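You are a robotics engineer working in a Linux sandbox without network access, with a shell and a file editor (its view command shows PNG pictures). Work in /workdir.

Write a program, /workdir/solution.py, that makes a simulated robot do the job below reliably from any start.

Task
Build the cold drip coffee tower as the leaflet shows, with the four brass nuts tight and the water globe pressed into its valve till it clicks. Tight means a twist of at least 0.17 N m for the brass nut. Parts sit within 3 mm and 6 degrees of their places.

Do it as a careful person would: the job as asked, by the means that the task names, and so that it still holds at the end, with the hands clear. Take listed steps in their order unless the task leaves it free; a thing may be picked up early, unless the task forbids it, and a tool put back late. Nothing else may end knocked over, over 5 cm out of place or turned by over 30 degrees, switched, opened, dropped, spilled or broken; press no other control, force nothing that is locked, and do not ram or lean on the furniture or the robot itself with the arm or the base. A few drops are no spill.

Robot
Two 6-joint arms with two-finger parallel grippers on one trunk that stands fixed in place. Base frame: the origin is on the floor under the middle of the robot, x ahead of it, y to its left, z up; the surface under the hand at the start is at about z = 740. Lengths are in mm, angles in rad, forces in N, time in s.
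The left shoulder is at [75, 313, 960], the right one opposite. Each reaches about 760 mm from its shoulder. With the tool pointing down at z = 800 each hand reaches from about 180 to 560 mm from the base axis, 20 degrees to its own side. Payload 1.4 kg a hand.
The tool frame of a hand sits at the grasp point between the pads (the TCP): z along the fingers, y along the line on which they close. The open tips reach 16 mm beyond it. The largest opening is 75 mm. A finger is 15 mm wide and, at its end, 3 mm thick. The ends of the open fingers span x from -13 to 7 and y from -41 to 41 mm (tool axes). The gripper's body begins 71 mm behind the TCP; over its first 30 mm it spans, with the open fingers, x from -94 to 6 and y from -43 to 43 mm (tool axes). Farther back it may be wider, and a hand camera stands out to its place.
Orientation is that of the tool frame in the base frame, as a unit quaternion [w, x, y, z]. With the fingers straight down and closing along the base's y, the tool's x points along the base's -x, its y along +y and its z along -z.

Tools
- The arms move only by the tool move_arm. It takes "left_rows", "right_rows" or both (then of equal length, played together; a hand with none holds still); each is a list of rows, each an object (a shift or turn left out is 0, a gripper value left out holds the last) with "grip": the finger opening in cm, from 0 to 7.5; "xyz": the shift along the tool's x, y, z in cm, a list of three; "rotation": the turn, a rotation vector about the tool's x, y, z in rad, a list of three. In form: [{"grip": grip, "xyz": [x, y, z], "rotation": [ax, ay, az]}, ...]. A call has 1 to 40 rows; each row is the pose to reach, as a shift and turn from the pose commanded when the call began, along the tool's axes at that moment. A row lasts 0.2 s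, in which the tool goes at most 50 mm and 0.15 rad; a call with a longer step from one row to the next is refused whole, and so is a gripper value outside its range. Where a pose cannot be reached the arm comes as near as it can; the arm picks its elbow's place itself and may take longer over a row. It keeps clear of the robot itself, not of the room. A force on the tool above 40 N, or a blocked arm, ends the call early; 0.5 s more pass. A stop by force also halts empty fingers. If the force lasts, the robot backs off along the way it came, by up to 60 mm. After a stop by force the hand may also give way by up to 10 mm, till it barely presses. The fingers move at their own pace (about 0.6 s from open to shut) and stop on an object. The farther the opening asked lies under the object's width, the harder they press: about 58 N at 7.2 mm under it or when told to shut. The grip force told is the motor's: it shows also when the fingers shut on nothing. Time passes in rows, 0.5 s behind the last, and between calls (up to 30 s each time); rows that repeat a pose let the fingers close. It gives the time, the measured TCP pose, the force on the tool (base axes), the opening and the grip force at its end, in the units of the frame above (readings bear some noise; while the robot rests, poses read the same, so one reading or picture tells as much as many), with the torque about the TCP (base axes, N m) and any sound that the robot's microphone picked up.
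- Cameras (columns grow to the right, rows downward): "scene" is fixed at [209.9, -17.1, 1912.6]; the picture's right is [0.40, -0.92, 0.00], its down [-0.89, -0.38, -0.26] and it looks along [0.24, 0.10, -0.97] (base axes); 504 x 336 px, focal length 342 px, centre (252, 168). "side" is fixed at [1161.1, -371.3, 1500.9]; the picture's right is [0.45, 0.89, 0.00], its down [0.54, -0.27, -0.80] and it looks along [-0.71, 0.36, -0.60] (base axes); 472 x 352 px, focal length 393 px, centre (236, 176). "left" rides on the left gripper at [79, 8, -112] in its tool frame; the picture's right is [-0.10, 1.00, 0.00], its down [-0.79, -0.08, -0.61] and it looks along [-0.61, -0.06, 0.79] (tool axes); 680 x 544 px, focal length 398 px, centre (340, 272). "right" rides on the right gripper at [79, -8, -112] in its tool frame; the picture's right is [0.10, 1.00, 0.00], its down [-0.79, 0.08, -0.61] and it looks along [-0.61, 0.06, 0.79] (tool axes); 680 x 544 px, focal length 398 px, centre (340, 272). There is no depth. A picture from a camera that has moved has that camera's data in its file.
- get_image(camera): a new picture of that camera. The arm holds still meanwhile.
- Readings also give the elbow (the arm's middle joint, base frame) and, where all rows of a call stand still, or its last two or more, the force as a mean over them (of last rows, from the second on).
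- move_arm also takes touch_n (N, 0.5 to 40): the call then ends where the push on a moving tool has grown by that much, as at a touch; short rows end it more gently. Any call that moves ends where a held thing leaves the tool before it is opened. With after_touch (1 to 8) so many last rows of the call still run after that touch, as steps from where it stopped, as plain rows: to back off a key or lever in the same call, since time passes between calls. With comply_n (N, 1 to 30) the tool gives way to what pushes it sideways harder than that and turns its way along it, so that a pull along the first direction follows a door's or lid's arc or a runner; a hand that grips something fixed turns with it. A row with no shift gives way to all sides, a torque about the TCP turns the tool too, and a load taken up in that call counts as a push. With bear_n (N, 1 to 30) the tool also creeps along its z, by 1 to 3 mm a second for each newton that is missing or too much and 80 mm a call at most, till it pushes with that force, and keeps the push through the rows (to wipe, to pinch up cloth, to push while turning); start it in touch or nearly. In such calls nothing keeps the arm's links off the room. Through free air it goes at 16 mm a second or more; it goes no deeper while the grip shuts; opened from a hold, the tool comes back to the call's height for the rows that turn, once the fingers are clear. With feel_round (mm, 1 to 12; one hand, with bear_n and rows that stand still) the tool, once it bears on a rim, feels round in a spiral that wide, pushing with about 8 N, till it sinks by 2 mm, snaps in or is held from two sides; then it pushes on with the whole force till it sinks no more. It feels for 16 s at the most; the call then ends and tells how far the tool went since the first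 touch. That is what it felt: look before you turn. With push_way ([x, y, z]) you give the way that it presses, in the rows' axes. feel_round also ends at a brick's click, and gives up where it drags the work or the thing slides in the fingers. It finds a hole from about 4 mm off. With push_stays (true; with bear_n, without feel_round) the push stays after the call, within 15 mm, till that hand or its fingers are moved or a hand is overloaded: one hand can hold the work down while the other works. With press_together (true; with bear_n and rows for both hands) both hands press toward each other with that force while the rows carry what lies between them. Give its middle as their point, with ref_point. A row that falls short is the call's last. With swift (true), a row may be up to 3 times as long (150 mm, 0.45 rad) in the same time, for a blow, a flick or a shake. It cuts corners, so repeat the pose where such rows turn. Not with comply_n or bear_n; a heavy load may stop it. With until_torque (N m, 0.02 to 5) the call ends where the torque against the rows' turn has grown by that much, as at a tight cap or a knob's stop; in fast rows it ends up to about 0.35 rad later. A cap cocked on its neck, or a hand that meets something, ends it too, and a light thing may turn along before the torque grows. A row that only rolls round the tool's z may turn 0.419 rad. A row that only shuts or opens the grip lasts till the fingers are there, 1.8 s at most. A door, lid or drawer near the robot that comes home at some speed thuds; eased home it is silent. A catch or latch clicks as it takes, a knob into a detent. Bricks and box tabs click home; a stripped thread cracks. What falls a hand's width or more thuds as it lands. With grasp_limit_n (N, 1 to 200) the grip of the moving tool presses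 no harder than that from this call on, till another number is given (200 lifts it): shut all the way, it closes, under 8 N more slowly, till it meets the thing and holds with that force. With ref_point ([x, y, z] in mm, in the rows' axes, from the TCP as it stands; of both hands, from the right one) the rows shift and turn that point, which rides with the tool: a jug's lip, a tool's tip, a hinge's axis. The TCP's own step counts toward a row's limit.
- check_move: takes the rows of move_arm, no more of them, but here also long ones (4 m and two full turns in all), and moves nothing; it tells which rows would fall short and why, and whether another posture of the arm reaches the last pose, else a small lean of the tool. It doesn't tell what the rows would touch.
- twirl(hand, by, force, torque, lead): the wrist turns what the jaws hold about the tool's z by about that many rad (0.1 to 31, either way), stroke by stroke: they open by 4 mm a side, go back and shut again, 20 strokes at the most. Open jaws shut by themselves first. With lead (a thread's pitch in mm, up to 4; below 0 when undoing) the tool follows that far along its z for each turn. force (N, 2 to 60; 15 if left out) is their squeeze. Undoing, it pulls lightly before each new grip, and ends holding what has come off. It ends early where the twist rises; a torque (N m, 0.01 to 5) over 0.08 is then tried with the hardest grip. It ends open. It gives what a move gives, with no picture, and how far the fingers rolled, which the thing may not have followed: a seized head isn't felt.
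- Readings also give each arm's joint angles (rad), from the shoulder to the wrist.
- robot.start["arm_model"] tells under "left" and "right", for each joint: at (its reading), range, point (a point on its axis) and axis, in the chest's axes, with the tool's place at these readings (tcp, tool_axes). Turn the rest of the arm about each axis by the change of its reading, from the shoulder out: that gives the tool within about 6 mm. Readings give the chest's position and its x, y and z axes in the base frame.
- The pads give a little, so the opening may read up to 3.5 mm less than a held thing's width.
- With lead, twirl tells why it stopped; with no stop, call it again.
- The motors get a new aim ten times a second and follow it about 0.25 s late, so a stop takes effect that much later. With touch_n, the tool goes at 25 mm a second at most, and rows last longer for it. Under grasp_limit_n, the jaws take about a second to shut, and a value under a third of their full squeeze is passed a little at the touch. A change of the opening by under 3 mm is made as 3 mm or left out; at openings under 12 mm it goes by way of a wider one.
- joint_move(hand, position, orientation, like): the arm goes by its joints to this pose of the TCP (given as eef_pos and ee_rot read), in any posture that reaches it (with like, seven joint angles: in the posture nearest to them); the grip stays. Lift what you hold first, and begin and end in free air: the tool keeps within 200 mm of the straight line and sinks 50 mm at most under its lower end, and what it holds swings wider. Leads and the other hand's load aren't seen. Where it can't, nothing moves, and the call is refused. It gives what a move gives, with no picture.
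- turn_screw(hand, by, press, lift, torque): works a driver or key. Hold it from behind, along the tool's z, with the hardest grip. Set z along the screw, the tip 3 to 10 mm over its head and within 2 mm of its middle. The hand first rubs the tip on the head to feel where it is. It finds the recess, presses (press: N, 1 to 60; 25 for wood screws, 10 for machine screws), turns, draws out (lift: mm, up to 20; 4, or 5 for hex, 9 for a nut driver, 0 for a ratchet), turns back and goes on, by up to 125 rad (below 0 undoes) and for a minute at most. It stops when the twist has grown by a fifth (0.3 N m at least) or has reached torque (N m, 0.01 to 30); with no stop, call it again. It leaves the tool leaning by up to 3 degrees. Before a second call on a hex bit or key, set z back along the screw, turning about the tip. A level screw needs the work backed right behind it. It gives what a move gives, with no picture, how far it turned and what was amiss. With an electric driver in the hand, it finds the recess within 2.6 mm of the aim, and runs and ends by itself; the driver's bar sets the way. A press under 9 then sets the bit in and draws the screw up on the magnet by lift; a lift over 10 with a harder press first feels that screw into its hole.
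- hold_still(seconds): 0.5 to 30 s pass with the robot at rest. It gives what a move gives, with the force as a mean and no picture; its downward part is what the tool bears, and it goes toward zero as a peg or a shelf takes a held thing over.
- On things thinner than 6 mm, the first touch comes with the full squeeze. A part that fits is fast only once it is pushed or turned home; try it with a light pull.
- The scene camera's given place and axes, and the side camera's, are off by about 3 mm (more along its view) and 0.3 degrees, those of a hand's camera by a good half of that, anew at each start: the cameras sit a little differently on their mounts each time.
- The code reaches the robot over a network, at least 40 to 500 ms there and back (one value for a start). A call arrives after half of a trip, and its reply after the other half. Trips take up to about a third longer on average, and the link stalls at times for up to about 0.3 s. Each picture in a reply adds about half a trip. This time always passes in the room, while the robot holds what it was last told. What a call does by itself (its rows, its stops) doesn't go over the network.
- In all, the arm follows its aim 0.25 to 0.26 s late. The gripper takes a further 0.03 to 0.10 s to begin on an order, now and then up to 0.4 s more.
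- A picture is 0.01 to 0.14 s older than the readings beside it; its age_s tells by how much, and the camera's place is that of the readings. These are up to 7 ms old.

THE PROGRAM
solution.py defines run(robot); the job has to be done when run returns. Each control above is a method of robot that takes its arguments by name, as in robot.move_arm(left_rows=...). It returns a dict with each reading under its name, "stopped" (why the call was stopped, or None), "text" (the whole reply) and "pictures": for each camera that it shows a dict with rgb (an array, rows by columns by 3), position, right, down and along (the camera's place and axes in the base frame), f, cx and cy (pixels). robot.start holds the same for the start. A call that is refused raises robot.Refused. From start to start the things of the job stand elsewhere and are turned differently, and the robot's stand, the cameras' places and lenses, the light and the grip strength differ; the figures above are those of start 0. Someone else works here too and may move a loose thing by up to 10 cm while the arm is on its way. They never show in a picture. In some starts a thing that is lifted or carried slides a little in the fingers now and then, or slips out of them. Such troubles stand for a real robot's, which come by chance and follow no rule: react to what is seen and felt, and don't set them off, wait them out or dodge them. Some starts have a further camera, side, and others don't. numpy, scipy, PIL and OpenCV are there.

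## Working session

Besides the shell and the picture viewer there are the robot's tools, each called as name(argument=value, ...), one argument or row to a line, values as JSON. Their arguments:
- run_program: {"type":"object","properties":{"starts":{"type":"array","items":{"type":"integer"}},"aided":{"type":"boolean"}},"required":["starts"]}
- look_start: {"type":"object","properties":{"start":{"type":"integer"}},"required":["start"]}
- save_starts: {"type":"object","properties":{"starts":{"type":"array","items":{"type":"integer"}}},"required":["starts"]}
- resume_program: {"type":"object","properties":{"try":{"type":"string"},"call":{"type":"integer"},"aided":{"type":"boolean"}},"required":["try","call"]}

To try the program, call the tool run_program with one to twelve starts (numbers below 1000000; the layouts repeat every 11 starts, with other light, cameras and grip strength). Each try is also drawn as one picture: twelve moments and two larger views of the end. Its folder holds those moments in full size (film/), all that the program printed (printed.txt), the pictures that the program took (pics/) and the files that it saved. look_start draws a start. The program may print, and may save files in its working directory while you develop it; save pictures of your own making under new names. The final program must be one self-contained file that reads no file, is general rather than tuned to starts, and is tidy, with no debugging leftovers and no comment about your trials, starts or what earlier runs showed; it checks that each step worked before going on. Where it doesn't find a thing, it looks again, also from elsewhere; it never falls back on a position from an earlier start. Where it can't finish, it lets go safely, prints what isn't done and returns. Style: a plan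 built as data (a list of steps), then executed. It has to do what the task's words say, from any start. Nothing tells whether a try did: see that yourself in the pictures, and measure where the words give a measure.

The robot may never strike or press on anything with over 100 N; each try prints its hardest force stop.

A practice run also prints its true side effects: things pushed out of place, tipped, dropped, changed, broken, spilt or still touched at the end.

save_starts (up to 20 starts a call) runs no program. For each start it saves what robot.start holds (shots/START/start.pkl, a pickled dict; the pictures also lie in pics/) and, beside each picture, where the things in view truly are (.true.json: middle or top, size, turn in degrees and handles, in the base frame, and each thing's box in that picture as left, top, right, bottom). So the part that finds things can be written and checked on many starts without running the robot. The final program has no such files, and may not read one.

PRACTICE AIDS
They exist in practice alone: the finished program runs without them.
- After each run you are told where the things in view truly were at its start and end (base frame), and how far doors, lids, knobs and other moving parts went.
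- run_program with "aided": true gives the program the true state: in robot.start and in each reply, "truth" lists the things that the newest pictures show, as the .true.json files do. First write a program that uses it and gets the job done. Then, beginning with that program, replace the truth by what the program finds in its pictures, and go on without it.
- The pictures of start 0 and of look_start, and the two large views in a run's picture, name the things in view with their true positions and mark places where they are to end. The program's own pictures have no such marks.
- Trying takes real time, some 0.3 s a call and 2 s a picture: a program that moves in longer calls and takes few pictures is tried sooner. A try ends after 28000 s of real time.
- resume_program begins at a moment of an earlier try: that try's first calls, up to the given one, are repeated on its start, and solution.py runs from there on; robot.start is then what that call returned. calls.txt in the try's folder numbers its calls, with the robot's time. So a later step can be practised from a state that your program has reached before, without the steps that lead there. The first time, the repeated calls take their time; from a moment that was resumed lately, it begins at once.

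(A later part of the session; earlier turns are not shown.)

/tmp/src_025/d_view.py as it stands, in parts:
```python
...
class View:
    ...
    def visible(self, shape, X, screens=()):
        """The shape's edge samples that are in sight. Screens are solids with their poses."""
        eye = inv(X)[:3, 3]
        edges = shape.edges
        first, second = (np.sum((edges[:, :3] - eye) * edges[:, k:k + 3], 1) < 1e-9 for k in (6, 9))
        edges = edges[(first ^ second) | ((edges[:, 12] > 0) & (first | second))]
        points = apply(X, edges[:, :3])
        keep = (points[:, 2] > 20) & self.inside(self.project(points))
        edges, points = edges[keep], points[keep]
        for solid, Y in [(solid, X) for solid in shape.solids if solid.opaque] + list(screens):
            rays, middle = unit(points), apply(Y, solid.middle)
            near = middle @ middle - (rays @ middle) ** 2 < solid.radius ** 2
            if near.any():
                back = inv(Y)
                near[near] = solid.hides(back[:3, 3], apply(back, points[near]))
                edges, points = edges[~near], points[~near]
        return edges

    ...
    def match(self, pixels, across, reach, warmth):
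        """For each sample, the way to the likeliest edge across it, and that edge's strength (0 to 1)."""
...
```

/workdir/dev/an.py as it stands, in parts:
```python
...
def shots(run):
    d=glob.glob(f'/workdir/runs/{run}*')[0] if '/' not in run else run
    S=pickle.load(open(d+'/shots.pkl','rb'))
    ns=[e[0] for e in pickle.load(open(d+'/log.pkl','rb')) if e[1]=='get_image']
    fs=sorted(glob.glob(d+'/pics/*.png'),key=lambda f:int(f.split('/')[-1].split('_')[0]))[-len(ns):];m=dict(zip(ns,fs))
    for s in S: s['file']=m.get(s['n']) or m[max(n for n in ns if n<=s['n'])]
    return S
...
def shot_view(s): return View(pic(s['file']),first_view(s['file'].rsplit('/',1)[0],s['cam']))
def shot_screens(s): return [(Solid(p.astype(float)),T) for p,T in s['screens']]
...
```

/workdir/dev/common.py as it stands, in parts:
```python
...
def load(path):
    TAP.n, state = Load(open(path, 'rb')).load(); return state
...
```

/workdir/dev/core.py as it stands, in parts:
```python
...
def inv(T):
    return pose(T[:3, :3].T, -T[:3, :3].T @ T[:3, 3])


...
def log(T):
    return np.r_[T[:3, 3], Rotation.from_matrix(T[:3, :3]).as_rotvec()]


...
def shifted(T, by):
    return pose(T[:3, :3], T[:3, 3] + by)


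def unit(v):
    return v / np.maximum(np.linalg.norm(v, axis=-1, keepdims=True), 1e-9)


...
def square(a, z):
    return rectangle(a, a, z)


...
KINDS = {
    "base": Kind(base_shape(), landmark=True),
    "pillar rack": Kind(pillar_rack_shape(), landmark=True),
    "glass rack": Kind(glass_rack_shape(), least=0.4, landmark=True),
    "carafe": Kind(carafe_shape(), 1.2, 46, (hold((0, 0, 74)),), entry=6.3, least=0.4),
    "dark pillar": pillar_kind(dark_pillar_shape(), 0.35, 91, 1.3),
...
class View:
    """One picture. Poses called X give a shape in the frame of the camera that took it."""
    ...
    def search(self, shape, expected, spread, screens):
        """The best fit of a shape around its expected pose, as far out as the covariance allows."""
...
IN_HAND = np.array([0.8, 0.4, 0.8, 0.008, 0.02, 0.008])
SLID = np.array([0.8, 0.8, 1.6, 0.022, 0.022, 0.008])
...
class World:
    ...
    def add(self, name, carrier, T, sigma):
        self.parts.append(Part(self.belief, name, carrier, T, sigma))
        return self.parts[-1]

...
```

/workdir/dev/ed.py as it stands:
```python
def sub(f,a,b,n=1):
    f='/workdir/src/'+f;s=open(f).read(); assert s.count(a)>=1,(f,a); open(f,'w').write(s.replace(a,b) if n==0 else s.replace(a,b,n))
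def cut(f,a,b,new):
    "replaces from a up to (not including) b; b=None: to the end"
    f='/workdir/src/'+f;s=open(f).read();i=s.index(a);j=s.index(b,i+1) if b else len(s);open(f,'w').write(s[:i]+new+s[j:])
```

View /workdir/v/a.png

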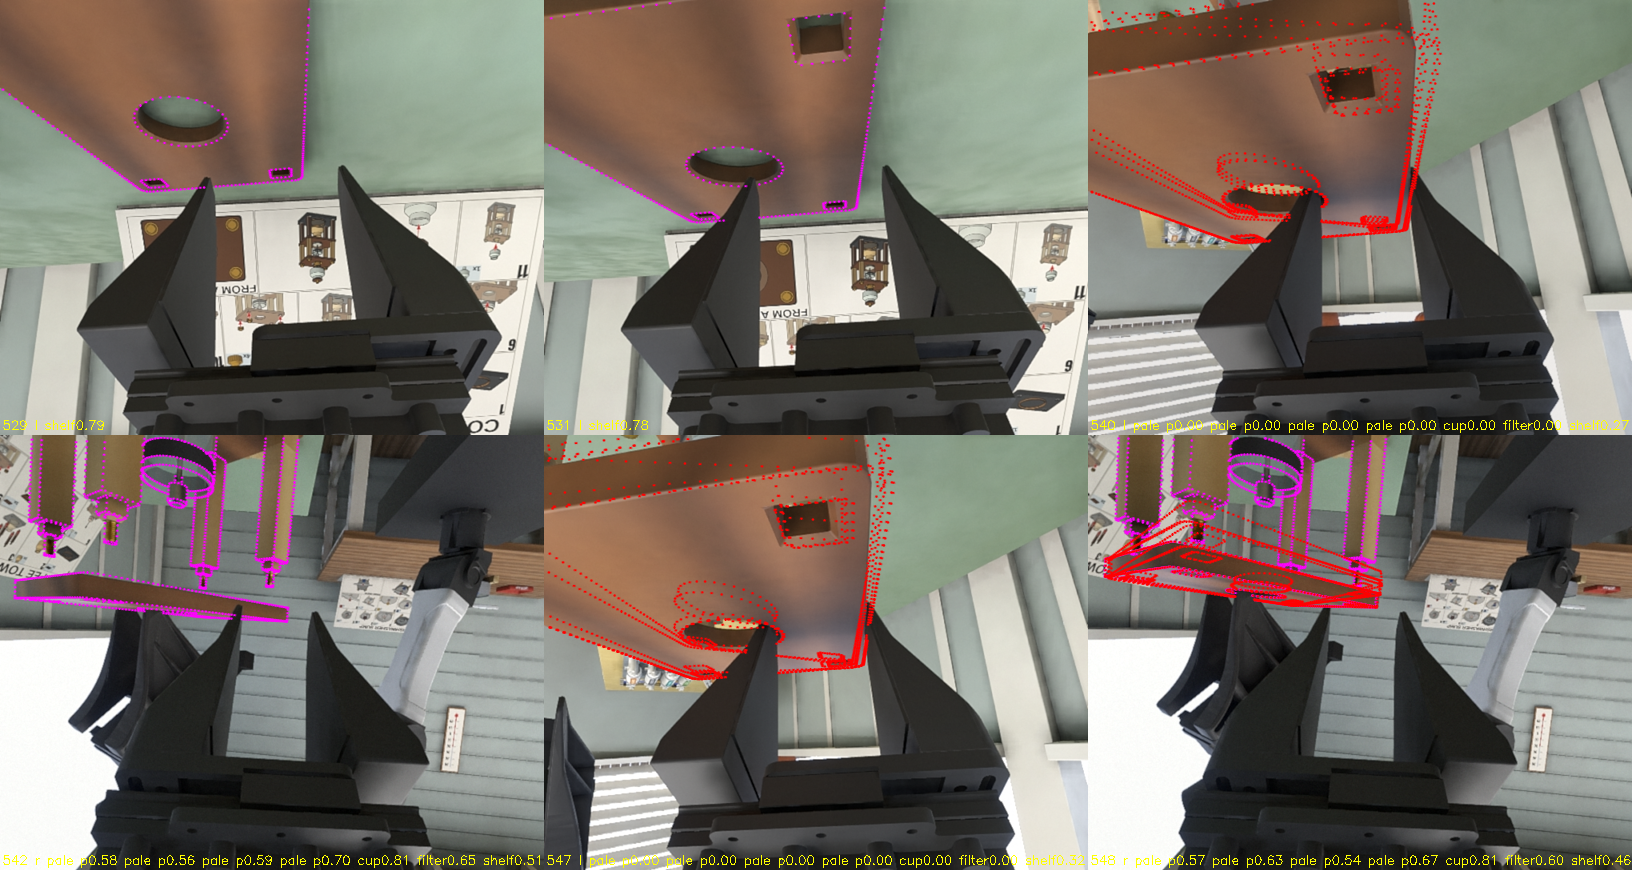

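```bash
cd /workdir/dev; export OMP_NUM_THREADS=1 OPENBLAS_NUM_THREADS=1; cat > t3.py <<'E'
from an import *
import core,sys
# own-camera held-shelf pictures: score at best wide fit under different tint floors
def tint_with(floor):
    def tint(self, warmth):
        warmest = cv2.dilate(2 * np.log(self.image[..., 0] / self.image[..., 2]), np.ones((5, 5), np.uint8))
        return np.clip((warmest - float(self.cast) - warmth) / 0.15 + 0.5, floor, 1)
    return functools.lru_cache(8)(tint)
for run in sys.argv[1:]:
    S=shots('/workdir/runs/'+run);seen=set()
    for s in S:
        if s['name']=='shelf' and s['cam']!='scene' and s['file'] not in seen and np.linalg.norm(s['exp'][:3,3])<190 and (s['C']@s['exp'])[2,3]>860:
            seen.add(s['file']);out=[]
            sc=shot_screens(s)
            for floor in (0,.3,.5,1):
                View.tint=tint_with(floor);v=shot_view(s);t=time.time()
                r=[]
                for sig in (SLID,[2.5,2.5,3,.04,.04,.03]):
                    f=v.search(KINDS['shelf'].shape,s['exp'],np.diag(np.square(sig)),sc)
                    r.append(f"{f.score:.2f}/{np.linalg.norm(log(inv(s['exp'])@f.X)[:3]):.1f}" if f else '-')
                out.append(' '.join(r))
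            print(run[-2:],s['n'],s['cam'][0],f"{s['score']:.2f} |",' | '.join(out),f'{time.time()-t:.1f}s',flush=True)
E
(python3 t3.py 025_start13 025_start12 025_start16 > /tmp/a.txt &  python3 t3.py 025_start14 025_start15 025_start21 > /tmp/b.txt; wait); cat /tmp/a.txt /tmp/b.txt
```

```text
13 337 l 0.44 | 0.44/3.2 0.67/3.6 | 0.44/3.2 0.68/3.6 | 0.45/3.1 0.69/3.6 | 0.48/3.1 0.74/3.6 0.7s
13 344 l 0.69 | 0.69/1.3 0.69/1.3 | 0.69/1.2 0.69/1.3 | 0.70/1.3 0.70/1.3 | 0.76/1.3 0.76/1.3 0.8s
13 355 l 0.75 | 0.75/1.0 0.75/1.0 | 0.75/1.0 0.75/1.0 | 0.75/1.0 0.76/1.0 | 0.79/1.0 0.79/1.0 0.7s
13 376 r 0.61 | 0.62/0.8 0.62/0.8 | 0.63/0.8 0.63/0.8 | 0.64/0.8 0.64/0.8 | 0.67/0.8 0.67/0.8 0.4s
13 429 l 0.00 | - - | - - | - - | - - 0.1s
13 436 l 0.00 | - - | - - | - - | - - 0.3s
13 484 l 0.00 | - - | - - | - - | - - 0.1s
13 491 l 0.00 | 0.33/2.3 0.28/4.2 | 0.32/2.3 0.30/4.3 | 0.32/2.4 0.28/4.3 | 0.34/2.3 0.31/4.3 0.2s
13 494 l 0.00 | - - | - - | - - | - - 0.2s
13 540 l 0.27 | 0.27/2.3 0.54/3.6 | 0.30/2.2 0.57/3.6 | 0.34/2.6 0.59/3.6 | 0.39/2.7 0.67/3.6 0.9s
13 547 l 0.32 | 0.27/1.9 0.52/3.2 | 0.30/1.7 0.55/3.2 | 0.31/1.7 0.58/3.2 | 0.33/2.0 0.66/3.1 0.9s
13 557 l 0.28 | 0.31/2.2 0.54/3.2 | 0.33/2.5 0.57/3.2 | 0.36/2.2 0.59/3.2 | 0.42/2.2 0.67/3.2 0.8s
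13 562 l 0.34 | 0.32/1.7 0.53/1.8 | 0.35/2.0 0.56/1.8 | 0.39/1.7 0.59/1.8 | 0.44/1.8 0.66/1.8 0.8s
13 570 l 0.68 | 0.68/0.6 0.69/1.3 | 0.69/0.6 0.70/1.3 | 0.70/0.6 0.71/1.3 | 0.77/0.6 0.78/1.3 0.9s
13 584 l 0.66 | 0.70/2.0 0.72/2.1 | 0.70/2.0 0.72/2.1 | 0.70/2.0 0.72/2.1 | 0.71/2.0 0.72/2.1 0.3s
13 591 l 0.64 | 0.67/1.0 0.68/1.0 | 0.69/1.0 0.69/1.0 | 0.70/1.0 0.69/1.0 | 0.73/1.0 0.73/1.0 0.4s
13 599 l 0.73 | 0.75/1.0 0.75/1.0 | 0.75/1.0 0.75/1.0 | 0.75/1.0 0.75/1.0 | 0.75/1.0 0.75/1.0 0.3s
13 603 r 0.68 | 0.69/1.0 0.69/1.0 | 0.70/1.0 0.70/1.0 | 0.70/1.0 0.71/1.0 | 0.78/1.0 0.78/1.0 0.3s
13 718 r 0.59 | 0.58/1.4 0.59/1.4 | 0.61/1.4 0.62/1.4 | 0.64/1.4 0.64/1.4 | 0.72/1.4 0.72/1.4 0.8s
13 721 r 0.56 | 0.57/1.5 0.57/1.5 | 0.60/1.5 0.60/1.5 | 0.63/1.5 0.63/1.5 | 0.70/1.5 0.71/1.5 0.6s
13 724 r 0.55 | 0.57/1.9 0.58/1.9 | 0.60/1.9 0.60/1.9 | 0.62/1.9 0.62/1.9 | 0.68/1.9 0.68/2.0 0.6s
13 727 r 0.56 | 0.58/2.0 0.58/2.1 | 0.61/2.0 0.60/2.1 | 0.64/2.0 0.63/2.1 | 0.71/2.0 0.71/2.1 0.7s
13 730 r 0.57 | 0.58/2.4 0.59/2.5 | 0.61/2.4 0.62/2.5 | 0.63/2.4 0.63/2.5 | 0.71/2.4 0.70/2.5 0.6s
13 733 r 0.57 | 0.58/2.4 0.58/2.5 | 0.61/2.5 0.54/2.5 | 0.63/2.5 0.63/2.5 | 0.71/2.5 0.71/2.5 0.6s
13 736 r 0.53 | 0.54/2.5 0.53/2.5 | 0.56/2.5 0.55/2.6 | 0.58/2.5 0.57/2.6 | 0.66/2.5 0.64/2.6 0.8s
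13 739 r 0.53 | 0.54/2.7 0.47/2.7 | 0.58/2.7 0.52/2.8 | 0.61/2.7 0.54/2.9 | 0.70/2.7 0.70/2.9 0.9s
13 742 r 0.57 | 0.58/2.3 0.53/2.4 | 0.61/2.3 0.54/2.5 | 0.63/2.3 0.57/2.6 | 0.71/2.3 0.71/2.3 0.6s
13 851 l 0.53 | 0.55/0.7 0.55/0.7 | 0.62/0.7 0.62/0.7 | 0.68/0.7 0.68/0.7 | 0.86/0.7 0.85/0.7 0.4s
13 858 l 0.52 | 0.54/0.5 0.54/0.6 | 0.62/0.5 0.62/0.6 | 0.69/0.6 0.69/0.6 | 0.87/0.6 0.87/0.6 0.5s
13 875 l 0.50 | 0.51/0.6 0.50/0.5 | 0.61/0.6 0.60/0.6 | 0.68/0.6 0.68/0.6 | 0.88/0.6 0.88/0.6 0.5s
13 892 l 0.50 | 0.51/0.5 0.50/0.5 | 0.60/0.5 0.60/0.5 | 0.68/0.5 0.68/0.5 | 0.89/0.5 0.89/0.5 0.4s
13 1004 r 0.41 | 0.49/1.5 0.52/1.8 | 0.51/1.2 0.56/1.8 | 0.55/1.2 0.60/1.8 | 0.74/1.5 0.75/1.8 0.9s
13 1011 r 0.40 | 0.44/0.8 0.44/1.0 | 0.51/0.9 0.52/1.6 | 0.56/0.9 0.57/1.5 | 0.72/1.0 0.73/1.4 1.1s
13 1023 r 0.50 | 0.55/1.4 0.21/7.8 | 0.57/1.4 0.58/1.7 | 0.59/1.5 0.56/2.0 | 0.69/1.6 0.67/2.1 1.1s
13 1036 r 0.00 | - - | - - | - - | - - 0.2s
13 1042 r 0.00 | - - | - - | - - | - - 0.2s
12 306 l 0.71 | 0.70/1.3 0.71/1.0 | 0.71/1.3 0.71/1.0 | 0.72/1.3 0.72/1.0 | 0.75/1.3 0.75/1.0 0.8s
12 313 l 0.72 | 0.72/0.2 0.72/0.2 | 0.73/0.2 0.73/0.2 | 0.74/0.2 0.74/0.2 | 0.77/0.2 0.77/0.2 0.7s
12 323 l 0.77 | 0.77/1.0 0.78/1.0 | 0.78/1.0 0.78/1.0 | 0.78/1.0 0.78/1.0 | 0.83/1.0 0.83/1.0 0.7s
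12 336 r 0.82 | 0.82/0.3 0.82/0.3 | 0.83/0.3 0.83/0.3 | 0.83/0.3 0.83/0.3 | 0.85/0.3 0.85/0.3 0.2s
12 343 r 0.69 | 0.70/0.6 0.70/0.6 | 0.72/0.5 0.72/0.6 | 0.75/0.5 0.75/0.6 | 0.81/0.5 0.82/0.6 0.4s
12 354 r 0.55 | 0.56/0.5 0.56/0.7 | 0.63/0.6 0.63/0.6 | 0.68/0.6 0.68/0.6 | 0.81/0.6 0.81/0.6 0.3s
12 394 l 0.00 | - - | - - | - - | - - 0.1s
12 401 l 0.72 | 0.69/0.4 0.79/0.7 | 0.69/0.4 0.79/0.7 | 0.69/0.4 0.79/0.7 | 0.69/0.4 0.81/0.7 0.4s
12 406 l 0.93 | 0.96/0.2 0.97/0.4 | 0.96/0.2 0.97/0.4 | 0.96/0.2 0.97/0.4 | 0.96/0.2 0.97/0.4 0.0s
12 458 l 0.00 | - - | - - | - - | - - 0.1s
12 465 l 0.00 | - - | - - | - - | - 0.37/5.8 0.4s
12 470 l 0.00 | - - | - - | - - | - - 0.2s
12 475 l 0.00 | - - | - 0.19/2.7 | - 0.26/4.7 | - 0.28/5.0 0.2s
12 523 l 0.53 | 0.53/1.0 0.53/1.0 | 0.56/1.0 0.56/1.0 | 0.59/1.0 0.59/1.0 | 0.70/1.0 0.72/1.0 1.3s
12 530 l 0.53 | 0.53/0.5 0.53/0.5 | 0.56/0.5 0.58/0.5 | 0.59/0.5 0.60/0.5 | 0.71/0.5 0.71/0.5 0.9s
12 541 l 0.65 | 0.65/0.5 0.65/0.5 | 0.66/0.5 0.66/0.5 | 0.67/0.5 0.67/0.5 | 0.73/0.5 0.74/0.5 0.7s
12 554 r 0.75 | 0.75/1.0 0.76/1.0 | 0.75/1.0 0.76/1.0 | 0.75/1.0 0.76/1.0 | 0.84/1.0 0.84/1.0 0.4s
12 561 r 0.71 | 0.71/0.9 0.71/0.9 | 0.72/0.9 0.72/1.0 | 0.74/0.9 0.74/1.0 | 0.84/0.9 0.85/1.1 0.4s
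12 566 r 0.70 | 0.72/1.1 0.72/1.1 | 0.73/1.1 0.72/1.1 | 0.75/1.1 0.75/1.1 | 0.85/1.1 0.85/1.1 0.3s
12 575 r 0.78 | 0.77/0.9 0.77/0.9 | 0.77/0.9 0.77/0.9 | 0.77/0.9 0.77/0.9 | 0.82/0.8 0.82/0.8 0.5s
12 578 r 0.75 | 0.79/1.4 0.79/1.4 | 0.79/1.4 0.79/1.4 | 0.79/1.4 0.79/1.4 | 0.83/1.4 0.83/1.4 0.2s
12 728 r 0.63 | 0.69/0.4 0.69/0.7 | 0.72/0.5 0.73/0.8 | 0.75/0.5 0.76/0.9 | 0.83/0.5 0.84/1.0 0.3s
12 734 r 0.65 | 0.68/0.4 0.69/0.7 | 0.72/0.4 0.73/1.1 | 0.76/0.4 0.76/1.2 | 0.85/0.5 0.85/1.4 0.3s
12 742 r 0.69 | 0.69/0.3 0.70/0.5 | 0.74/0.3 0.74/0.6 | 0.77/0.3 0.77/0.9 | 0.85/0.4 0.85/0.9 0.3s
12 752 l 0.53 | 0.53/1.8 0.53/1.9 | 0.57/1.9 0.58/1.9 | 0.62/1.8 0.62/1.9 | 0.76/1.8 0.77/1.9 0.3s
12 759 l 0.52 | 0.52/1.8 0.53/1.9 | 0.57/1.8 0.58/1.9 | 0.62/1.8 0.62/1.9 | 0.76/1.8 0.77/1.9 0.4s
12 764 l 0.50 | 0.49/1.1 0.50/1.2 | 0.54/1.1 0.54/1.2 | 0.58/1.1 0.59/1.2 | 0.73/1.2 0.73/1.2 0.5s
12 862 r 0.47 | 0.48/1.0 0.49/1.2 | 0.54/1.0 0.55/1.3 | 0.61/1.1 0.61/1.3 | 0.81/1.1 0.82/1.3 0.7s
12 868 r 0.40 | 0.43/1.1 0.40/2.3 | 0.51/1.6 0.41/2.4 | 0.57/1.7 0.50/1.8 | 0.75/1.8 0.67/1.5 1.2s
12 877 r 0.51 | 0.53/0.7 0.54/3.7 | 0.56/0.7 0.57/3.7 | 0.59/0.7 0.58/1.6 | 0.71/0.8 0.69/1.4 1.9s
12 894 r 0.00 | - - | - - | - - | - - 0.2s
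16 314 l 0.52 | 0.51/2.0 0.67/1.6 | 0.52/2.0 0.67/1.6 | 0.51/2.0 0.68/1.6 | 0.52/2.1 0.61/2.3 0.8s
16 321 l 0.68 | 0.68/0.1 0.68/0.1 | 0.68/0.1 0.68/0.1 | 0.69/0.1 0.68/0.1 | 0.70/0.1 0.70/0.1 0.8s
16 325 l 0.69 | 0.68/0.1 0.68/0.1 | 0.68/0.1 0.68/0.1 | 0.68/0.1 0.68/0.1 | 0.70/0.0 0.70/0.0 0.8s
16 334 l 0.76 | 0.77/0.9 0.77/0.9 | 0.77/0.9 0.77/0.9 | 0.77/0.9 0.77/0.9 | 0.80/0.9 0.80/0.9 0.7s
16 348 r 0.77 | 0.77/0.6 0.79/1.5 | 0.77/0.6 0.79/1.6 | 0.77/0.5 0.79/1.5 | 0.80/0.5 0.81/1.6 0.2s
16 353 r 0.56 | 0.57/0.6 0.58/0.7 | 0.59/0.6 0.60/0.7 | 0.63/0.6 0.63/0.7 | 0.74/0.6 0.75/0.6 0.8s
16 364 r 0.47 | 0.49/0.5 0.50/0.9 | 0.54/0.4 0.55/0.5 | 0.58/0.4 0.59/0.5 | 0.71/0.4 0.70/1.1 0.3s
16 399 l 0.00 | - - | - - | - - | - - 0.2s
16 405 l 0.94 | 0.95/0.3 0.96/0.4 | 0.95/0.3 0.96/0.4 | 0.95/0.3 0.96/0.4 | 0.95/0.3 0.96/0.4 0.1s
16 451 l 0.00 | - - | - - | - - | - - 0.1s
16 458 l 0.00 | - 0.36/3.3 | - 0.37/3.3 | - 0.38/3.3 | - 0.39/3.3 0.3s
16 509 l 0.62 | 0.62/2.1 0.56/2.3 | 0.61/2.2 0.55/3.1 | 0.63/2.3 0.57/3.1 | 0.69/2.3 0.65/3.0 0.9s
16 515 l 0.55 | 0.55/0.3 0.55/0.3 | 0.57/0.5 0.57/0.6 | 0.58/0.5 0.58/0.6 | 0.66/0.5 0.66/0.6 0.9s
16 524 l 0.65 | 0.64/1.7 0.65/1.7 | 0.66/1.6 0.66/1.7 | 0.67/1.6 0.68/1.6 | 0.74/1.6 0.76/1.6 0.8s
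16 537 r 0.70 | 0.70/1.2 0.70/1.3 | 0.70/1.2 0.70/1.3 | 0.70/1.2 0.71/1.3 | 0.75/1.2 0.76/1.3 0.3s
16 544 r 0.68 | 0.69/0.9 0.69/0.9 | 0.70/0.9 0.70/0.9 | 0.71/0.9 0.71/0.9 | 0.78/0.9 0.78/0.9 0.3s
16 551 r 0.68 | 0.70/0.5 0.70/0.6 | 0.70/0.5 0.70/0.6 | 0.71/0.5 0.70/0.6 | 0.72/0.5 0.72/0.6 0.4s
16 554 r 0.64 | 0.65/1.7 0.65/1.7 | 0.66/1.7 0.66/1.7 | 0.66/1.7 0.66/1.7 | 0.69/1.7 0.69/1.7 0.3s
16 596 r 0.49 | 0.54/1.9 0.54/1.9 | 0.54/1.9 0.55/1.9 | 0.56/1.9 0.58/1.9 | 0.64/1.9 0.66/2.0 0.4s
16 624 l 0.64 | 0.66/2.5 0.66/2.5 | 0.66/2.5 0.65/2.5 | 0.67/2.5 0.66/2.5 | 0.70/2.5 0.70/2.5 0.3s
16 631 l 0.66 | 0.69/0.8 0.69/0.8 | 0.70/0.8 0.70/0.8 | 0.72/0.8 0.72/0.8 | 0.80/0.8 0.80/0.8 0.4s
16 641 l 0.69 | 0.71/0.9 0.71/0.8 | 0.71/0.9 0.71/0.9 | 0.72/0.9 0.71/0.9 | 0.75/0.9 0.75/0.9 0.3s
16 740 l 0.64 | 0.66/0.3 0.66/0.4 | 0.69/0.3 0.69/0.4 | 0.72/0.3 0.72/0.3 | 0.85/0.3 0.85/0.3 0.3s
16 747 l 0.60 | 0.61/0.4 0.61/0.4 | 0.64/0.4 0.65/0.4 | 0.69/0.4 0.69/0.4 | 0.84/0.4 0.84/0.4 0.4s
16 764 l 0.59 | 0.60/0.3 0.60/0.4 | 0.65/0.4 0.65/0.4 | 0.69/0.4 0.69/0.4 | 0.85/0.4 0.84/0.4 0.5s
16 783 l 0.60 | 0.61/0.3 0.61/0.3 | 0.66/0.3 0.66/0.3 | 0.70/0.3 0.70/0.3 | 0.86/0.3 0.85/0.3 0.5s
16 880 r 0.40 | 0.41/1.1 0.40/1.1 | 0.48/1.1 0.49/1.2 | 0.55/1.1 0.56/1.2 | 0.75/1.1 0.76/1.2 0.7s
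16 887 r 0.37 | 0.39/0.5 0.39/1.0 | 0.45/0.5 0.47/0.7 | 0.54/0.7 0.54/0.7 | 0.71/0.8 0.72/0.9 1.2s
16 896 r 0.48 | 0.50/0.8 0.50/1.2 | 0.54/0.8 0.54/2.3 | 0.58/0.8 0.58/1.0 | 0.71/0.8 0.71/1.0 1.4s
16 910 r 0.00 | - - | - - | - - | - - 0.2s
16 917 r 0.00 | - - | - - | - - | - - 0.2s
14 304 l 0.53 | 0.53/1.1 0.54/1.2 | 0.54/1.1 0.55/1.2 | 0.56/1.2 0.57/1.2 | 0.67/1.2 0.67/1.2 0.9s
14 311 l 0.55 | 0.55/0.2 0.55/0.2 | 0.56/0.2 0.56/0.2 | 0.58/0.1 0.57/0.1 | 0.67/0.1 0.67/0.1 0.9s
14 320 l 0.62 | 0.62/0.9 0.63/0.9 | 0.63/0.9 0.62/0.9 | 0.63/0.9 0.64/0.9 | 0.69/0.9 0.69/1.0 0.9s
14 332 r 0.70 | 0.70/0.3 0.71/0.3 | 0.72/0.3 0.72/0.3 | 0.73/0.3 0.73/0.3 | 0.77/0.3 0.77/0.3 0.3s
14 339 r 0.65 | 0.65/0.1 0.65/0.1 | 0.67/0.1 0.67/0.1 | 0.69/0.1 0.69/0.1 | 0.74/0.1 0.73/0.1 0.4s
14 388 l 0.00 | - - | - - | - - | - - 0.1s
14 395 l 0.84 | 0.91/0.3 0.87/0.4 | 0.91/0.3 0.88/0.4 | 0.91/0.3 0.87/0.4 | 0.91/0.3 0.89/0.4 0.1s
14 441 l 0.00 | - - | - - | - - | - - 0.1s
14 447 l 0.79 | 0.86/0.3 0.86/0.3 | 0.86/0.3 0.86/0.3 | 0.86/0.3 0.86/0.3 | 0.90/0.3 0.90/0.3 0.1s
14 491 l 0.41 | 0.41/0.8 0.42/0.8 | 0.45/0.8 0.46/0.8 | 0.50/0.8 0.51/0.8 | 0.66/0.8 0.66/0.8 0.9s
14 497 l 0.44 | 0.44/0.6 0.47/2.9 | 0.47/0.6 0.48/3.0 | 0.51/0.6 0.51/0.6 | 0.65/0.6 0.64/0.6 0.9s
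14 500 l 0.21 | 0.21/4.8 0.21/5.4 | 0.24/4.8 0.51/6.3 | 0.24/2.7 0.56/6.3 | 0.29/2.3 0.68/6.3 0.9s
14 505 l 0.15 | 0.16/2.1 0.20/5.0 | 0.20/3.7 0.20/4.0 | 0.17/2.2 0.21/3.9 | 0.26/3.4 0.27/4.8 0.7s
14 517 l 0.25 | 0.12/3.1 0.26/6.4 | 0.12/3.1 0.26/6.0 | 0.25/4.8 0.26/6.0 | 0.28/4.9 0.31/5.3 0.9s
14 529 r 0.19 | 0.17/1.4 0.20/1.3 | 0.17/1.4 0.20/1.3 | 0.17/1.6 0.19/1.1 | 0.17/1.7 0.20/1.1 0.3s
14 536 r 0.13 | 0.17/4.9 0.21/4.4 | 0.17/4.9 0.21/4.4 | 0.17/4.9 0.21/4.4 | 0.17/4.9 0.21/4.5 0.3s
14 541 r 0.10 | 0.17/4.7 0.22/4.3 | 0.17/4.7 0.22/4.3 | 0.17/4.7 0.22/4.3 | 0.17/4.7 0.22/4.3 0.3s
14 546 r 0.11 | 0.17/4.3 0.21/3.6 | 0.17/4.3 0.21/3.6 | 0.17/4.3 0.21/3.6 | 0.15/3.7 0.34/11.3 0.3s
14 556 r 0.14 | 0.17/2.6 0.21/2.3 | 0.17/2.6 0.21/2.3 | 0.17/2.6 0.21/2.3 | 0.17/2.6 0.22/2.1 0.3s
14 567 r 0.13 | 0.17/3.6 0.21/2.6 | 0.17/3.6 0.21/2.6 | 0.17/3.6 0.21/2.6 | 0.17/3.6 0.21/2.6 0.3s
14 574 r 0.14 | 0.18/1.9 0.39/8.2 | 0.18/1.9 0.38/8.6 | 0.18/1.9 0.22/1.3 | 0.18/1.9 0.38/9.8 0.3s
14 579 r 0.17 | 0.19/1.4 0.39/8.3 | 0.19/1.4 0.20/1.0 | 0.19/1.4 0.20/1.0 | 0.17/1.3 0.27/9.5 0.3s
14 584 r 0.10 | 0.17/5.0 0.19/5.3 | 0.17/5.0 0.19/5.1 | 0.17/5.0 0.18/5.0 | 0.18/5.0 0.18/5.1 0.3s
14 594 r 0.13 | 0.13/1.2 0.42/6.0 | 0.13/1.2 0.41/6.0 | 0.13/1.2 0.42/5.8 | 0.13/1.2 0.44/5.9 0.3s
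14 606 r 0.12 | 0.15/0.5 0.31/4.7 | 0.15/0.5 0.32/4.8 | 0.15/0.5 0.32/4.8 | 0.15/0.5 0.33/4.8 0.3s
14 613 r 0.19 | 0.22/3.0 0.30/4.0 | 0.21/2.7 0.31/4.0 | 0.18/2.8 0.33/4.0 | 0.33/2.5 0.57/5.3 0.7s
14 618 r 0.23 | 0.22/1.9 0.35/3.7 | 0.24/1.9 0.37/3.7 | 0.26/2.2 0.41/3.7 | 0.37/2.2 0.58/4.2 0.8s
14 623 r 0.22 | 0.25/1.8 0.36/2.3 | 0.26/1.8 0.39/2.5 | 0.29/1.8 0.42/2.5 | 0.46/2.4 0.58/2.2 0.6s
14 631 r 0.28 | 0.29/1.4 0.38/2.2 | 0.29/0.8 0.41/2.3 | 0.31/0.8 0.43/2.1 | 0.45/1.7 0.58/0.7 0.6s
14 643 r 0.40 | 0.39/2.0 0.47/2.0 | 0.39/2.0 0.48/2.0 | 0.41/2.0 0.51/2.1 | 0.53/1.6 0.64/2.1 0.7s
14 659 r 0.37 | 0.30/2.5 0.44/5.8 | 0.30/2.5 0.45/5.6 | 0.32/2.8 0.49/5.8 | 0.41/2.8 0.62/5.1 0.7s
14 675 r 0.55 | 0.51/3.2 0.62/3.5 | 0.51/3.2 0.63/3.5 | 0.57/3.4 0.66/3.5 | 0.67/3.4 0.79/3.6 0.7s
14 682 r 0.47 | 0.54/3.2 0.58/3.6 | 0.58/3.3 0.61/3.6 | 0.63/3.3 0.65/3.6 | 0.76/3.4 0.77/3.6 0.6s
14 687 r 0.28 | 0.43/2.1 0.60/2.9 | 0.43/1.8 0.63/2.8 | 0.44/1.5 0.67/2.9 | 0.61/0.9 0.83/2.9 0.6s
14 692 r 0.23 | 0.43/1.9 0.64/2.9 | 0.42/2.0 0.64/2.9 | 0.43/2.3 0.67/3.0 | 0.63/1.9 0.81/3.0 0.3s
14 700 r 0.35 | 0.43/1.2 0.57/2.7 | 0.45/1.1 0.61/2.6 | 0.48/1.1 0.65/2.6 | 0.60/2.3 0.82/2.6 0.6s
14 711 r 0.25 | 0.50/2.4 0.70/2.3 | 0.50/2.4 0.70/2.3 | 0.50/2.4 0.70/2.3 | 0.59/2.5 0.79/2.3 0.2s
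14 716 r 0.42 | 0.57/2.1 0.71/2.0 | 0.57/2.1 0.71/2.0 | 0.59/2.1 0.72/2.0 | 0.75/2.0 0.82/2.1 0.5s
14 721 r 0.46 | 0.51/2.2 0.66/2.6 | 0.50/2.3 0.68/2.6 | 0.52/2.4 0.71/2.6 | 0.61/2.6 0.80/2.6 0.5s
14 732 r 0.30 | 0.48/1.8 0.71/1.5 | 0.48/1.8 0.71/1.5 | 0.48/1.8 0.71/1.5 | 0.55/1.9 0.80/1.5 0.2s
14 739 r 0.39 | 0.47/1.7 0.61/1.5 | 0.47/1.7 0.62/1.5 | 0.49/1.7 0.65/1.5 | 0.65/1.7 0.79/1.7 0.3s
14 746 r 0.42 | 0.48/1.3 0.59/1.1 | 0.49/1.3 0.61/1.1 | 0.51/1.3 0.65/1.1 | 0.68/1.3 0.80/1.2 0.6s
15 278 l 0.54 | 0.54/1.1 0.54/1.1 | 0.56/1.1 0.56/1.1 | 0.59/1.1 0.59/1.1 | 0.69/1.0 0.69/1.0 1.2s
15 283 l 0.54 | 0.54/0.3 0.54/0.3 | 0.55/0.3 0.54/0.3 | 0.57/0.3 0.57/0.3 | 0.67/0.3 0.67/0.3 1.0s
15 291 l 0.62 | 0.62/0.8 0.62/0.8 | 0.63/0.8 0.62/0.8 | 0.64/0.7 0.64/0.8 | 0.74/0.7 0.75/0.7 1.0s
15 302 r 0.68 | 0.68/0.7 0.68/0.8 | 0.70/0.7 0.70/0.8 | 0.71/0.7 0.71/0.8 | 0.75/0.7 0.75/0.8 0.4s
15 308 r 0.59 | 0.60/0.5 0.60/0.5 | 0.63/0.5 0.63/0.5 | 0.65/0.5 0.65/0.5 | 0.72/0.5 0.72/0.5 0.3s
15 358 l 0.00 | - - | - - | - - | - - 0.1s
15 365 l 0.95 | 0.95/0.1 0.95/0.2 | 0.95/0.1 0.95/0.2 | 0.95/0.1 0.95/0.2 | 0.95/0.1 0.95/0.2 0.1s
15 415 l 0.00 | - - | - - | - - | - - 0.1s
15 422 l 0.41 | 0.76/0.4 0.77/0.5 | 0.76/0.4 0.77/0.5 | 0.76/0.4 0.77/0.5 | 0.76/0.4 0.77/0.5 0.1s
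15 468 l 0.50 | 0.50/0.8 0.48/1.6 | 0.54/0.8 0.54/0.8 | 0.57/0.8 0.57/0.8 | 0.71/0.8 0.71/0.8 0.9s
15 475 l 0.45 | 0.45/0.3 0.45/0.3 | 0.49/0.3 0.49/0.3 | 0.53/0.3 0.53/0.3 | 0.65/0.3 0.65/0.4 0.8s
15 483 l 0.59 | 0.59/1.1 0.59/1.3 | 0.60/1.1 0.60/1.3 | 0.62/1.2 0.62/1.1 | 0.71/1.2 0.71/1.1 0.8s
15 496 r 0.62 | 0.62/1.2 0.63/1.2 | 0.63/1.2 0.63/1.2 | 0.65/1.2 0.66/1.2 | 0.81/1.2 0.80/1.2 0.3s
15 503 r 0.46 | 0.50/0.4 0.48/0.4 | 0.53/0.4 0.53/0.4 | 0.58/0.4 0.58/0.4 | 0.77/0.4 0.77/0.4 0.6s
15 512 r 0.57 | 0.61/1.5 0.61/1.5 | 0.63/1.5 0.63/1.5 | 0.67/1.5 0.67/1.5 | 0.81/1.5 0.81/1.5 0.3s
15 515 r 0.75 | 0.80/1.6 0.80/1.6 | 0.80/1.6 0.80/1.6 | 0.80/1.6 0.80/1.6 | 0.82/1.6 0.82/1.6 0.2s
15 523 r 0.62 | 0.62/1.0 0.62/1.2 | 0.62/1.0 0.62/1.2 | 0.62/1.0 0.63/1.2 | 0.63/1.0 0.64/1.2 0.9s
15 530 r 0.65 | 0.63/1.1 0.64/1.3 | 0.63/1.1 0.66/1.4 | 0.63/1.1 0.64/1.3 | 0.64/1.1 0.67/1.4 0.8s
15 537 r 0.63 | 0.63/0.7 0.63/0.7 | 0.63/0.7 0.63/0.7 | 0.63/0.7 0.63/0.7 | 0.64/0.7 0.64/0.7 0.9s
15 543 r 0.64 | 0.64/0.9 0.64/0.9 | 0.64/0.9 0.64/0.9 | 0.64/0.9 0.64/0.9 | 0.64/0.9 0.65/1.1 0.9s
15 667 l 0.55 | 0.53/1.3 0.55/1.9 | 0.56/1.3 0.58/1.9 | 0.59/1.4 0.61/1.9 | 0.76/1.6 0.76/1.9 0.9s
15 674 l 0.52 | 0.51/1.4 0.52/1.8 | 0.52/1.0 0.55/1.8 | 0.58/1.4 0.60/1.8 | 0.76/1.5 0.77/1.8 0.8s
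15 691 l 0.50 | 0.50/1.2 0.52/1.6 | 0.53/1.2 0.55/1.6 | 0.57/1.2 0.59/1.7 | 0.72/1.2 0.74/1.7 1.2s
15 781 r 0.49 | 0.51/1.2 0.52/1.6 | 0.56/1.3 0.56/1.5 | 0.62/1.3 0.62/1.5 | 0.81/1.3 0.81/1.5 0.4s
15 788 r 0.50 | 0.49/0.4 0.51/0.8 | 0.57/0.5 0.58/0.8 | 0.64/0.6 0.65/0.8 | 0.81/0.6 0.82/0.8 1.5s
15 796 r 0.56 | 0.56/0.6 0.54/2.9 | 0.59/0.6 0.55/3.0 | 0.63/0.6 0.57/3.0 | 0.73/0.6 0.63/1.3 1.3s
15 809 r 0.00 | - - | - - | - - | - - 0.2s
15 813 r 0.00 | - - | - - | - - | - - 0.2s
21 303 l 0.59 | 0.57/1.1 0.64/1.1 | 0.60/1.1 0.65/1.1 | 0.63/1.0 0.63/1.1 | 0.72/1.0 0.72/1.0 0.9s
21 308 l 0.58 | 0.57/0.4 0.56/0.5 | 0.61/0.4 0.59/0.5 | 0.64/0.4 0.62/0.5 | 0.74/0.5 0.72/0.5 1.0s
21 316 l 0.64 | 0.64/0.9 0.64/1.3 | 0.67/0.9 0.67/1.3 | 0.70/1.3 0.69/0.9 | 0.78/0.9 0.78/0.9 0.9s
21 330 r 0.67 | 0.67/0.9 0.67/1.1 | 0.69/0.9 0.68/1.1 | 0.70/0.9 0.69/1.1 | 0.74/0.9 0.73/1.0 0.2s
21 337 r 0.57 | 0.60/0.6 0.60/0.7 | 0.62/0.6 0.62/0.6 | 0.63/0.6 0.63/0.7 | 0.67/0.6 0.67/0.7 0.4s
21 348 r 0.49 | 0.49/0.7 0.50/0.7 | 0.54/0.7 0.54/0.8 | 0.58/0.8 0.58/0.8 | 0.68/0.8 0.68/0.9 0.3s
21 383 r 0.00 | - - | - - | - - | - - 0.1s
21 390 r 0.52 | 0.52/0.1 0.53/0.1 | 0.55/0.1 0.55/0.1 | 0.57/0.1 0.57/0.1 | 0.63/0.1 0.63/0.1 0.1s
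21 438 l 0.00 | - - | - - | - - | - - 0.1s
21 445 l 0.80 | 0.83/0.1 0.83/0.1 | 0.83/0.1 0.83/0.1 | 0.83/0.1 0.83/0.1 | 0.83/0.1 0.83/0.1 0.1s
21 493 l 0.49 | 0.49/1.2 0.49/1.2 | 0.50/1.2 0.50/1.2 | 0.53/1.2 0.53/1.2 | 0.65/1.3 0.67/1.4 1.0s
21 498 l 0.51 | 0.52/0.3 0.49/2.2 | 0.53/0.3 0.49/0.3 | 0.56/0.3 0.52/0.3 | 0.67/0.3 0.63/0.3 1.0s
21 506 l 0.65 | 0.65/1.1 0.65/1.1 | 0.65/1.1 0.65/1.1 | 0.65/1.1 0.65/1.1 | 0.72/1.1 0.73/1.1 0.9s
21 517 r 0.69 | 0.71/1.1 0.71/1.1 | 0.70/1.1 0.71/1.1 | 0.71/1.1 0.71/1.1 | 0.75/1.1 0.75/1.1 0.3s
21 524 r 0.62 | 0.64/0.9 0.64/0.9 | 0.65/0.9 0.65/0.9 | 0.66/0.9 0.66/0.9 | 0.74/0.9 0.74/1.0 0.4s
21 534 r 0.62 | 0.70/1.2 0.69/1.2 | 0.70/1.2 0.69/1.2 | 0.70/1.2 0.69/1.2 | 0.73/1.2 0.72/1.2 0.3s
21 537 r 0.72 | 0.76/0.6 0.77/0.7 | 0.76/0.6 0.77/0.7 | 0.76/0.6 0.77/0.7 | 0.77/0.6 0.77/0.6 0.3s
21 545 r 0.53 | 0.55/1.2 0.56/1.4 | 0.55/1.2 0.56/1.4 | 0.55/1.2 0.56/1.4 | 0.56/1.2 0.58/1.7 1.0s
21 552 r 0.55 | 0.56/1.1 0.59/1.9 | 0.57/1.1 0.59/1.9 | 0.57/1.1 0.59/1.9 | 0.58/1.1 0.60/1.9 1.1s
21 559 r 0.61 | 0.59/0.9 0.60/1.0 | 0.60/0.9 0.60/1.0 | 0.60/0.9 0.61/1.4 | 0.62/1.0 0.62/1.4 1.0s
21 577 r 0.56 | 0.56/0.6 0.57/0.9 | 0.56/0.7 0.57/0.9 | 0.56/0.7 0.58/0.9 | 0.57/0.7 0.58/0.8 0.8s
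21 594 r 0.56 | 0.56/0.7 0.58/0.9 | 0.57/0.7 0.58/0.9 | 0.57/0.8 0.59/0.9 | 0.58/0.8 0.60/0.9 1.0s
21 740 l 0.57 | 0.57/1.7 0.57/1.8 | 0.61/1.7 0.61/1.8 | 0.64/1.7 0.65/1.8 | 0.73/1.7 0.74/1.8 0.7s
21 747 l 0.58 | 0.57/1.5 0.56/1.6 | 0.62/1.5 0.62/1.6 | 0.66/1.5 0.66/1.6 | 0.76/1.5 0.75/1.6 0.8s
21 764 l 0.55 | 0.55/1.4 0.54/1.4 | 0.58/1.4 0.58/1.4 | 0.62/1.4 0.62/1.5 | 0.72/1.4 0.72/1.5 0.8s
21 781 l 0.55 | 0.53/1.4 0.53/1.5 | 0.58/1.4 0.58/1.5 | 0.62/1.5 0.61/1.6 | 0.72/1.5 0.72/1.6 0.8s
21 875 r 0.57 | 0.59/1.3 0.61/1.6 | 0.63/1.3 0.64/1.6 | 0.68/1.4 0.68/1.6 | 0.80/1.4 0.81/1.6 0.5s
21 882 r 0.47 | 0.55/1.5 0.55/1.7 | 0.56/1.5 0.57/1.7 | 0.58/1.5 0.58/1.6 | 0.66/1.6 0.68/1.6 1.4s
21 893 r 0.60 | 0.60/0.8 0.48/5.0 | 0.63/0.8 0.44/3.5 | 0.65/0.8 0.43/5.3 | 0.75/0.8 0.51/3.3 1.6s
21 910 r 0.00 | - - | - - | - - | - - 0.2s
```

```bash
cd /workdir/dev; export OMP_NUM_THREADS=1 OPENBLAS_NUM_THREADS=1; python3 - <<'E'
from ed import *
sub('d_view.py','''        first, second = (np.sum((edges[:, :3] - eye) * edges[:, k:k + 3], 1) < 1e-9 for k in (6, 9))
        edges = edges[(first ^ second) | ((edges[:, 12] > 0) & (first | second))]
''','''        first, second = (np.sum(unit(eye - edges[:, :3]) * edges[:, k:k + 3], 1) for k in (6, 9))
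        faced = np.maximum(first, second) >= 0.12 * np.linalg.norm(edges[:, 6:9], axis=1)
        edges = edges[(first * second < 0) | (edges[:, 12] > 0) & faced]
''')
E
python3 build.py; cat > t4.py <<'E'
from an import *
import sys,re,collections
def tint_with(floor):
    def tint(self, warmth):
        warmest = cv2.dilate(2 * np.log(self.image[..., 0] / self.image[..., 2]), np.ones((5, 5), np.uint8))
        return np.clip((warmest - float(self.cast) - warmth) / 0.15 + 0.5, floor, 1)
    return functools.lru_cache(8)(tint)
R=collections.defaultdict(list);rng=np.random.default_rng(0)
for st in sys.argv[2:]:
    run='025_start'+st;S=shots('/workdir/runs/'+run);last={}
    # the last look at the held part before each 'aligned'/'placed'
    for l in open(f'/workdir/runs/{run}/out.txt'):
        m=re.match(r'\[(\d+) t\d+\] fit (.*) (left|right)',l)
        if m: name,arm=m[2],m[3]
        m=re.match(r'\[(\d+) t\d+\] (placed|aligned)',l)
        if m and (name in('lid','nut','shelf') or 'pillar' in name and rng.random()<.4):
            n=int(m[1])
            for cam in('left','right'):
                c=[s for s in S if n-2<s['n']<=n and s['cam']==cam and s['name']==name]
                if c: last[c[-1]['n'],cam]=(c[-1],m[2][0]+('own' if cam==arm else 'oth'))
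    for s,role in last.values():
        sc=shot_screens(s);X=s['X'] if s['ok'] else s['exp'];row=[];a=rng.uniform(0,7)
        D=shifted(X,9*np.array([np.cos(a),np.sin(a),0]))
        for floor in (0,.5,1):
            View.tint=tint_with(floor);v=shot_view(s)
            for Y,sig in((X,IN_HAND/2),(D,SLID)):
                f=v.search(KINDS[s['name']].shape,Y,np.diag(np.square(sig)),sc);row.append(f.score-.004*f.surprise if f else np.nan)
        R[s['name'],role].append(row)
pickle.dump(dict(R),open(sys.argv[1],'wb'))
E
(python3 t4.py /tmp/r1.pkl 12 13 15 16 18 &  python3 t4.py /tmp/r2.pkl 19 20 21 22 23; wait); cat > t5.py <<'E'
import pickle,numpy as np
A,B=pickle.load(open('/tmp/r1.pkl','rb')),pickle.load(open('/tmp/r2.pkl','rb'))
for k in sorted(A):
    a=np.array(A[k]+B.get(k,[]))
    print(f'{k[0]:11} {k[1]} n{len(a):3}',' | '.join('true '+' '.join(f'{x:.2f}' for x in np.nanpercentile(a[:,2*j],[0,10,50]))+' false '+' '.join(f'{x:.2f}' for x in np.nanpercentile(a[:,2*j+1],[50,90,100])) for j in range(3)))
E
python3 t5.py
```

```text
dark pillar aoth n 13 true 0.64 0.65 0.69 false 0.28 0.43 0.45 | true 0.65 0.66 0.69 false 0.29 0.43 0.45 | true 0.65 0.66 0.70 false 0.30 0.41 0.43
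dark pillar aown n 13 true 0.56 0.58 0.68 false 0.19 0.40 0.59 | true 0.57 0.60 0.70 false 0.24 0.42 0.59 | true 0.62 0.64 0.74 false 0.27 0.51 0.62
dark pillar poth n 13 true 0.66 0.67 0.74 false 0.37 0.64 0.83 | true 0.66 0.67 0.74 false 0.37 0.65 0.83 | true 0.66 0.68 0.74 false 0.41 0.64 0.83
dark pillar pown n 13 true 0.65 0.68 0.75 false 0.36 0.50 0.55 | true 0.68 0.69 0.75 false 0.34 0.49 0.55 | true 0.69 0.72 0.78 false 0.38 0.51 0.55
lid         aoth n 10 true 0.26 0.37 0.45 false 0.23 0.36 0.39 | true 0.29 0.42 0.49 false 0.25 0.40 0.42 | true 0.33 0.46 0.55 false 0.31 0.43 0.53
lid         aown n 10 true 0.37 0.40 0.47 false 0.18 0.22 0.27 | true 0.39 0.43 0.52 false 0.22 0.27 0.31 | true 0.43 0.48 0.58 false 0.28 0.36 0.43
lid         poth n 10 true 0.24 0.32 0.42 false 0.22 0.29 0.37 | true 0.32 0.42 0.52 false 0.29 0.37 0.43 | true 0.44 0.52 0.64 false 0.39 0.49 0.49
lid         pown n 10 true 0.56 0.58 0.62 false 0.18 0.27 0.31 | true 0.61 0.61 0.65 false 0.21 0.30 0.34 | true 0.67 0.69 0.71 false 0.29 0.36 0.37
nut         aoth n 41 true 0.10 0.48 0.60 false 0.29 0.38 0.44 | true 0.14 0.52 0.63 false 0.32 0.40 0.48 | true 0.19 0.55 0.66 false 0.37 0.50 0.60
nut         aown n 41 true 0.42 0.48 0.55 false 0.19 0.26 0.29 | true 0.46 0.50 0.57 false 0.23 0.30 0.40 | true 0.51 0.53 0.58 false 0.25 0.39 0.61
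nut         poth n 40 true 0.56 0.61 0.80 false 0.39 0.49 0.65 | true 0.56 0.63 0.80 false 0.40 0.52 0.67 | true 0.59 0.65 0.80 false 0.44 0.54 0.69
nut         pown n 40 true 0.51 0.60 0.66 false 0.15 0.28 0.38 | true 0.52 0.62 0.66 false 0.19 0.28 0.40 | true 0.59 0.66 0.69 false 0.21 0.32 0.41
pale pillar aoth n 15 true 0.62 0.65 0.77 false 0.37 0.51 0.58 | true 0.63 0.65 0.78 false 0.37 0.52 0.58 | true 0.65 0.66 0.80 false 0.37 0.57 0.58
pale pillar aown n 15 true 0.40 0.41 0.69 false 0.24 0.41 0.52 | true 0.51 0.52 0.69 false 0.24 0.38 0.43 | true 0.62 0.65 0.69 false 0.27 0.44 0.55
pale pillar poth n 13 true 0.64 0.64 0.79 false 0.34 0.49 0.50 | true 0.64 0.65 0.80 false 0.35 0.49 0.50 | true 0.65 0.67 0.80 false 0.36 0.49 0.53
pale pillar pown n 13 true 0.64 0.66 0.70 false 0.37 0.53 0.55 | true 0.64 0.66 0.70 false 0.37 0.53 0.55 | true 0.66 0.67 0.72 false 0.38 0.53 0.55
shelf       aoth n 21 true 0.51 0.63 0.68 false 0.41 0.57 0.66 | true 0.59 0.65 0.70 false 0.42 0.59 0.66 | true 0.66 0.70 0.78 false 0.47 0.60 0.67
shelf       aown n 21 true 0.22 0.48 0.55 false 0.24 0.35 0.37 | true 0.25 0.51 0.59 false 0.25 0.36 0.38 | true 0.30 0.63 0.66 false 0.22 0.38 0.57
shelf       poth n 20 true 0.47 0.64 0.71 false 0.39 0.56 0.65 | true 0.60 0.65 0.73 false 0.41 0.57 0.65 | true 0.67 0.69 0.75 false 0.45 0.59 0.65
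shelf       pown n 20 true 0.59 0.60 0.67 false 0.28 0.47 0.52 | true 0.61 0.62 0.68 false 0.29 0.51 0.61 | true 0.68 0.70 0.73 false 0.31 0.56 0.61
```

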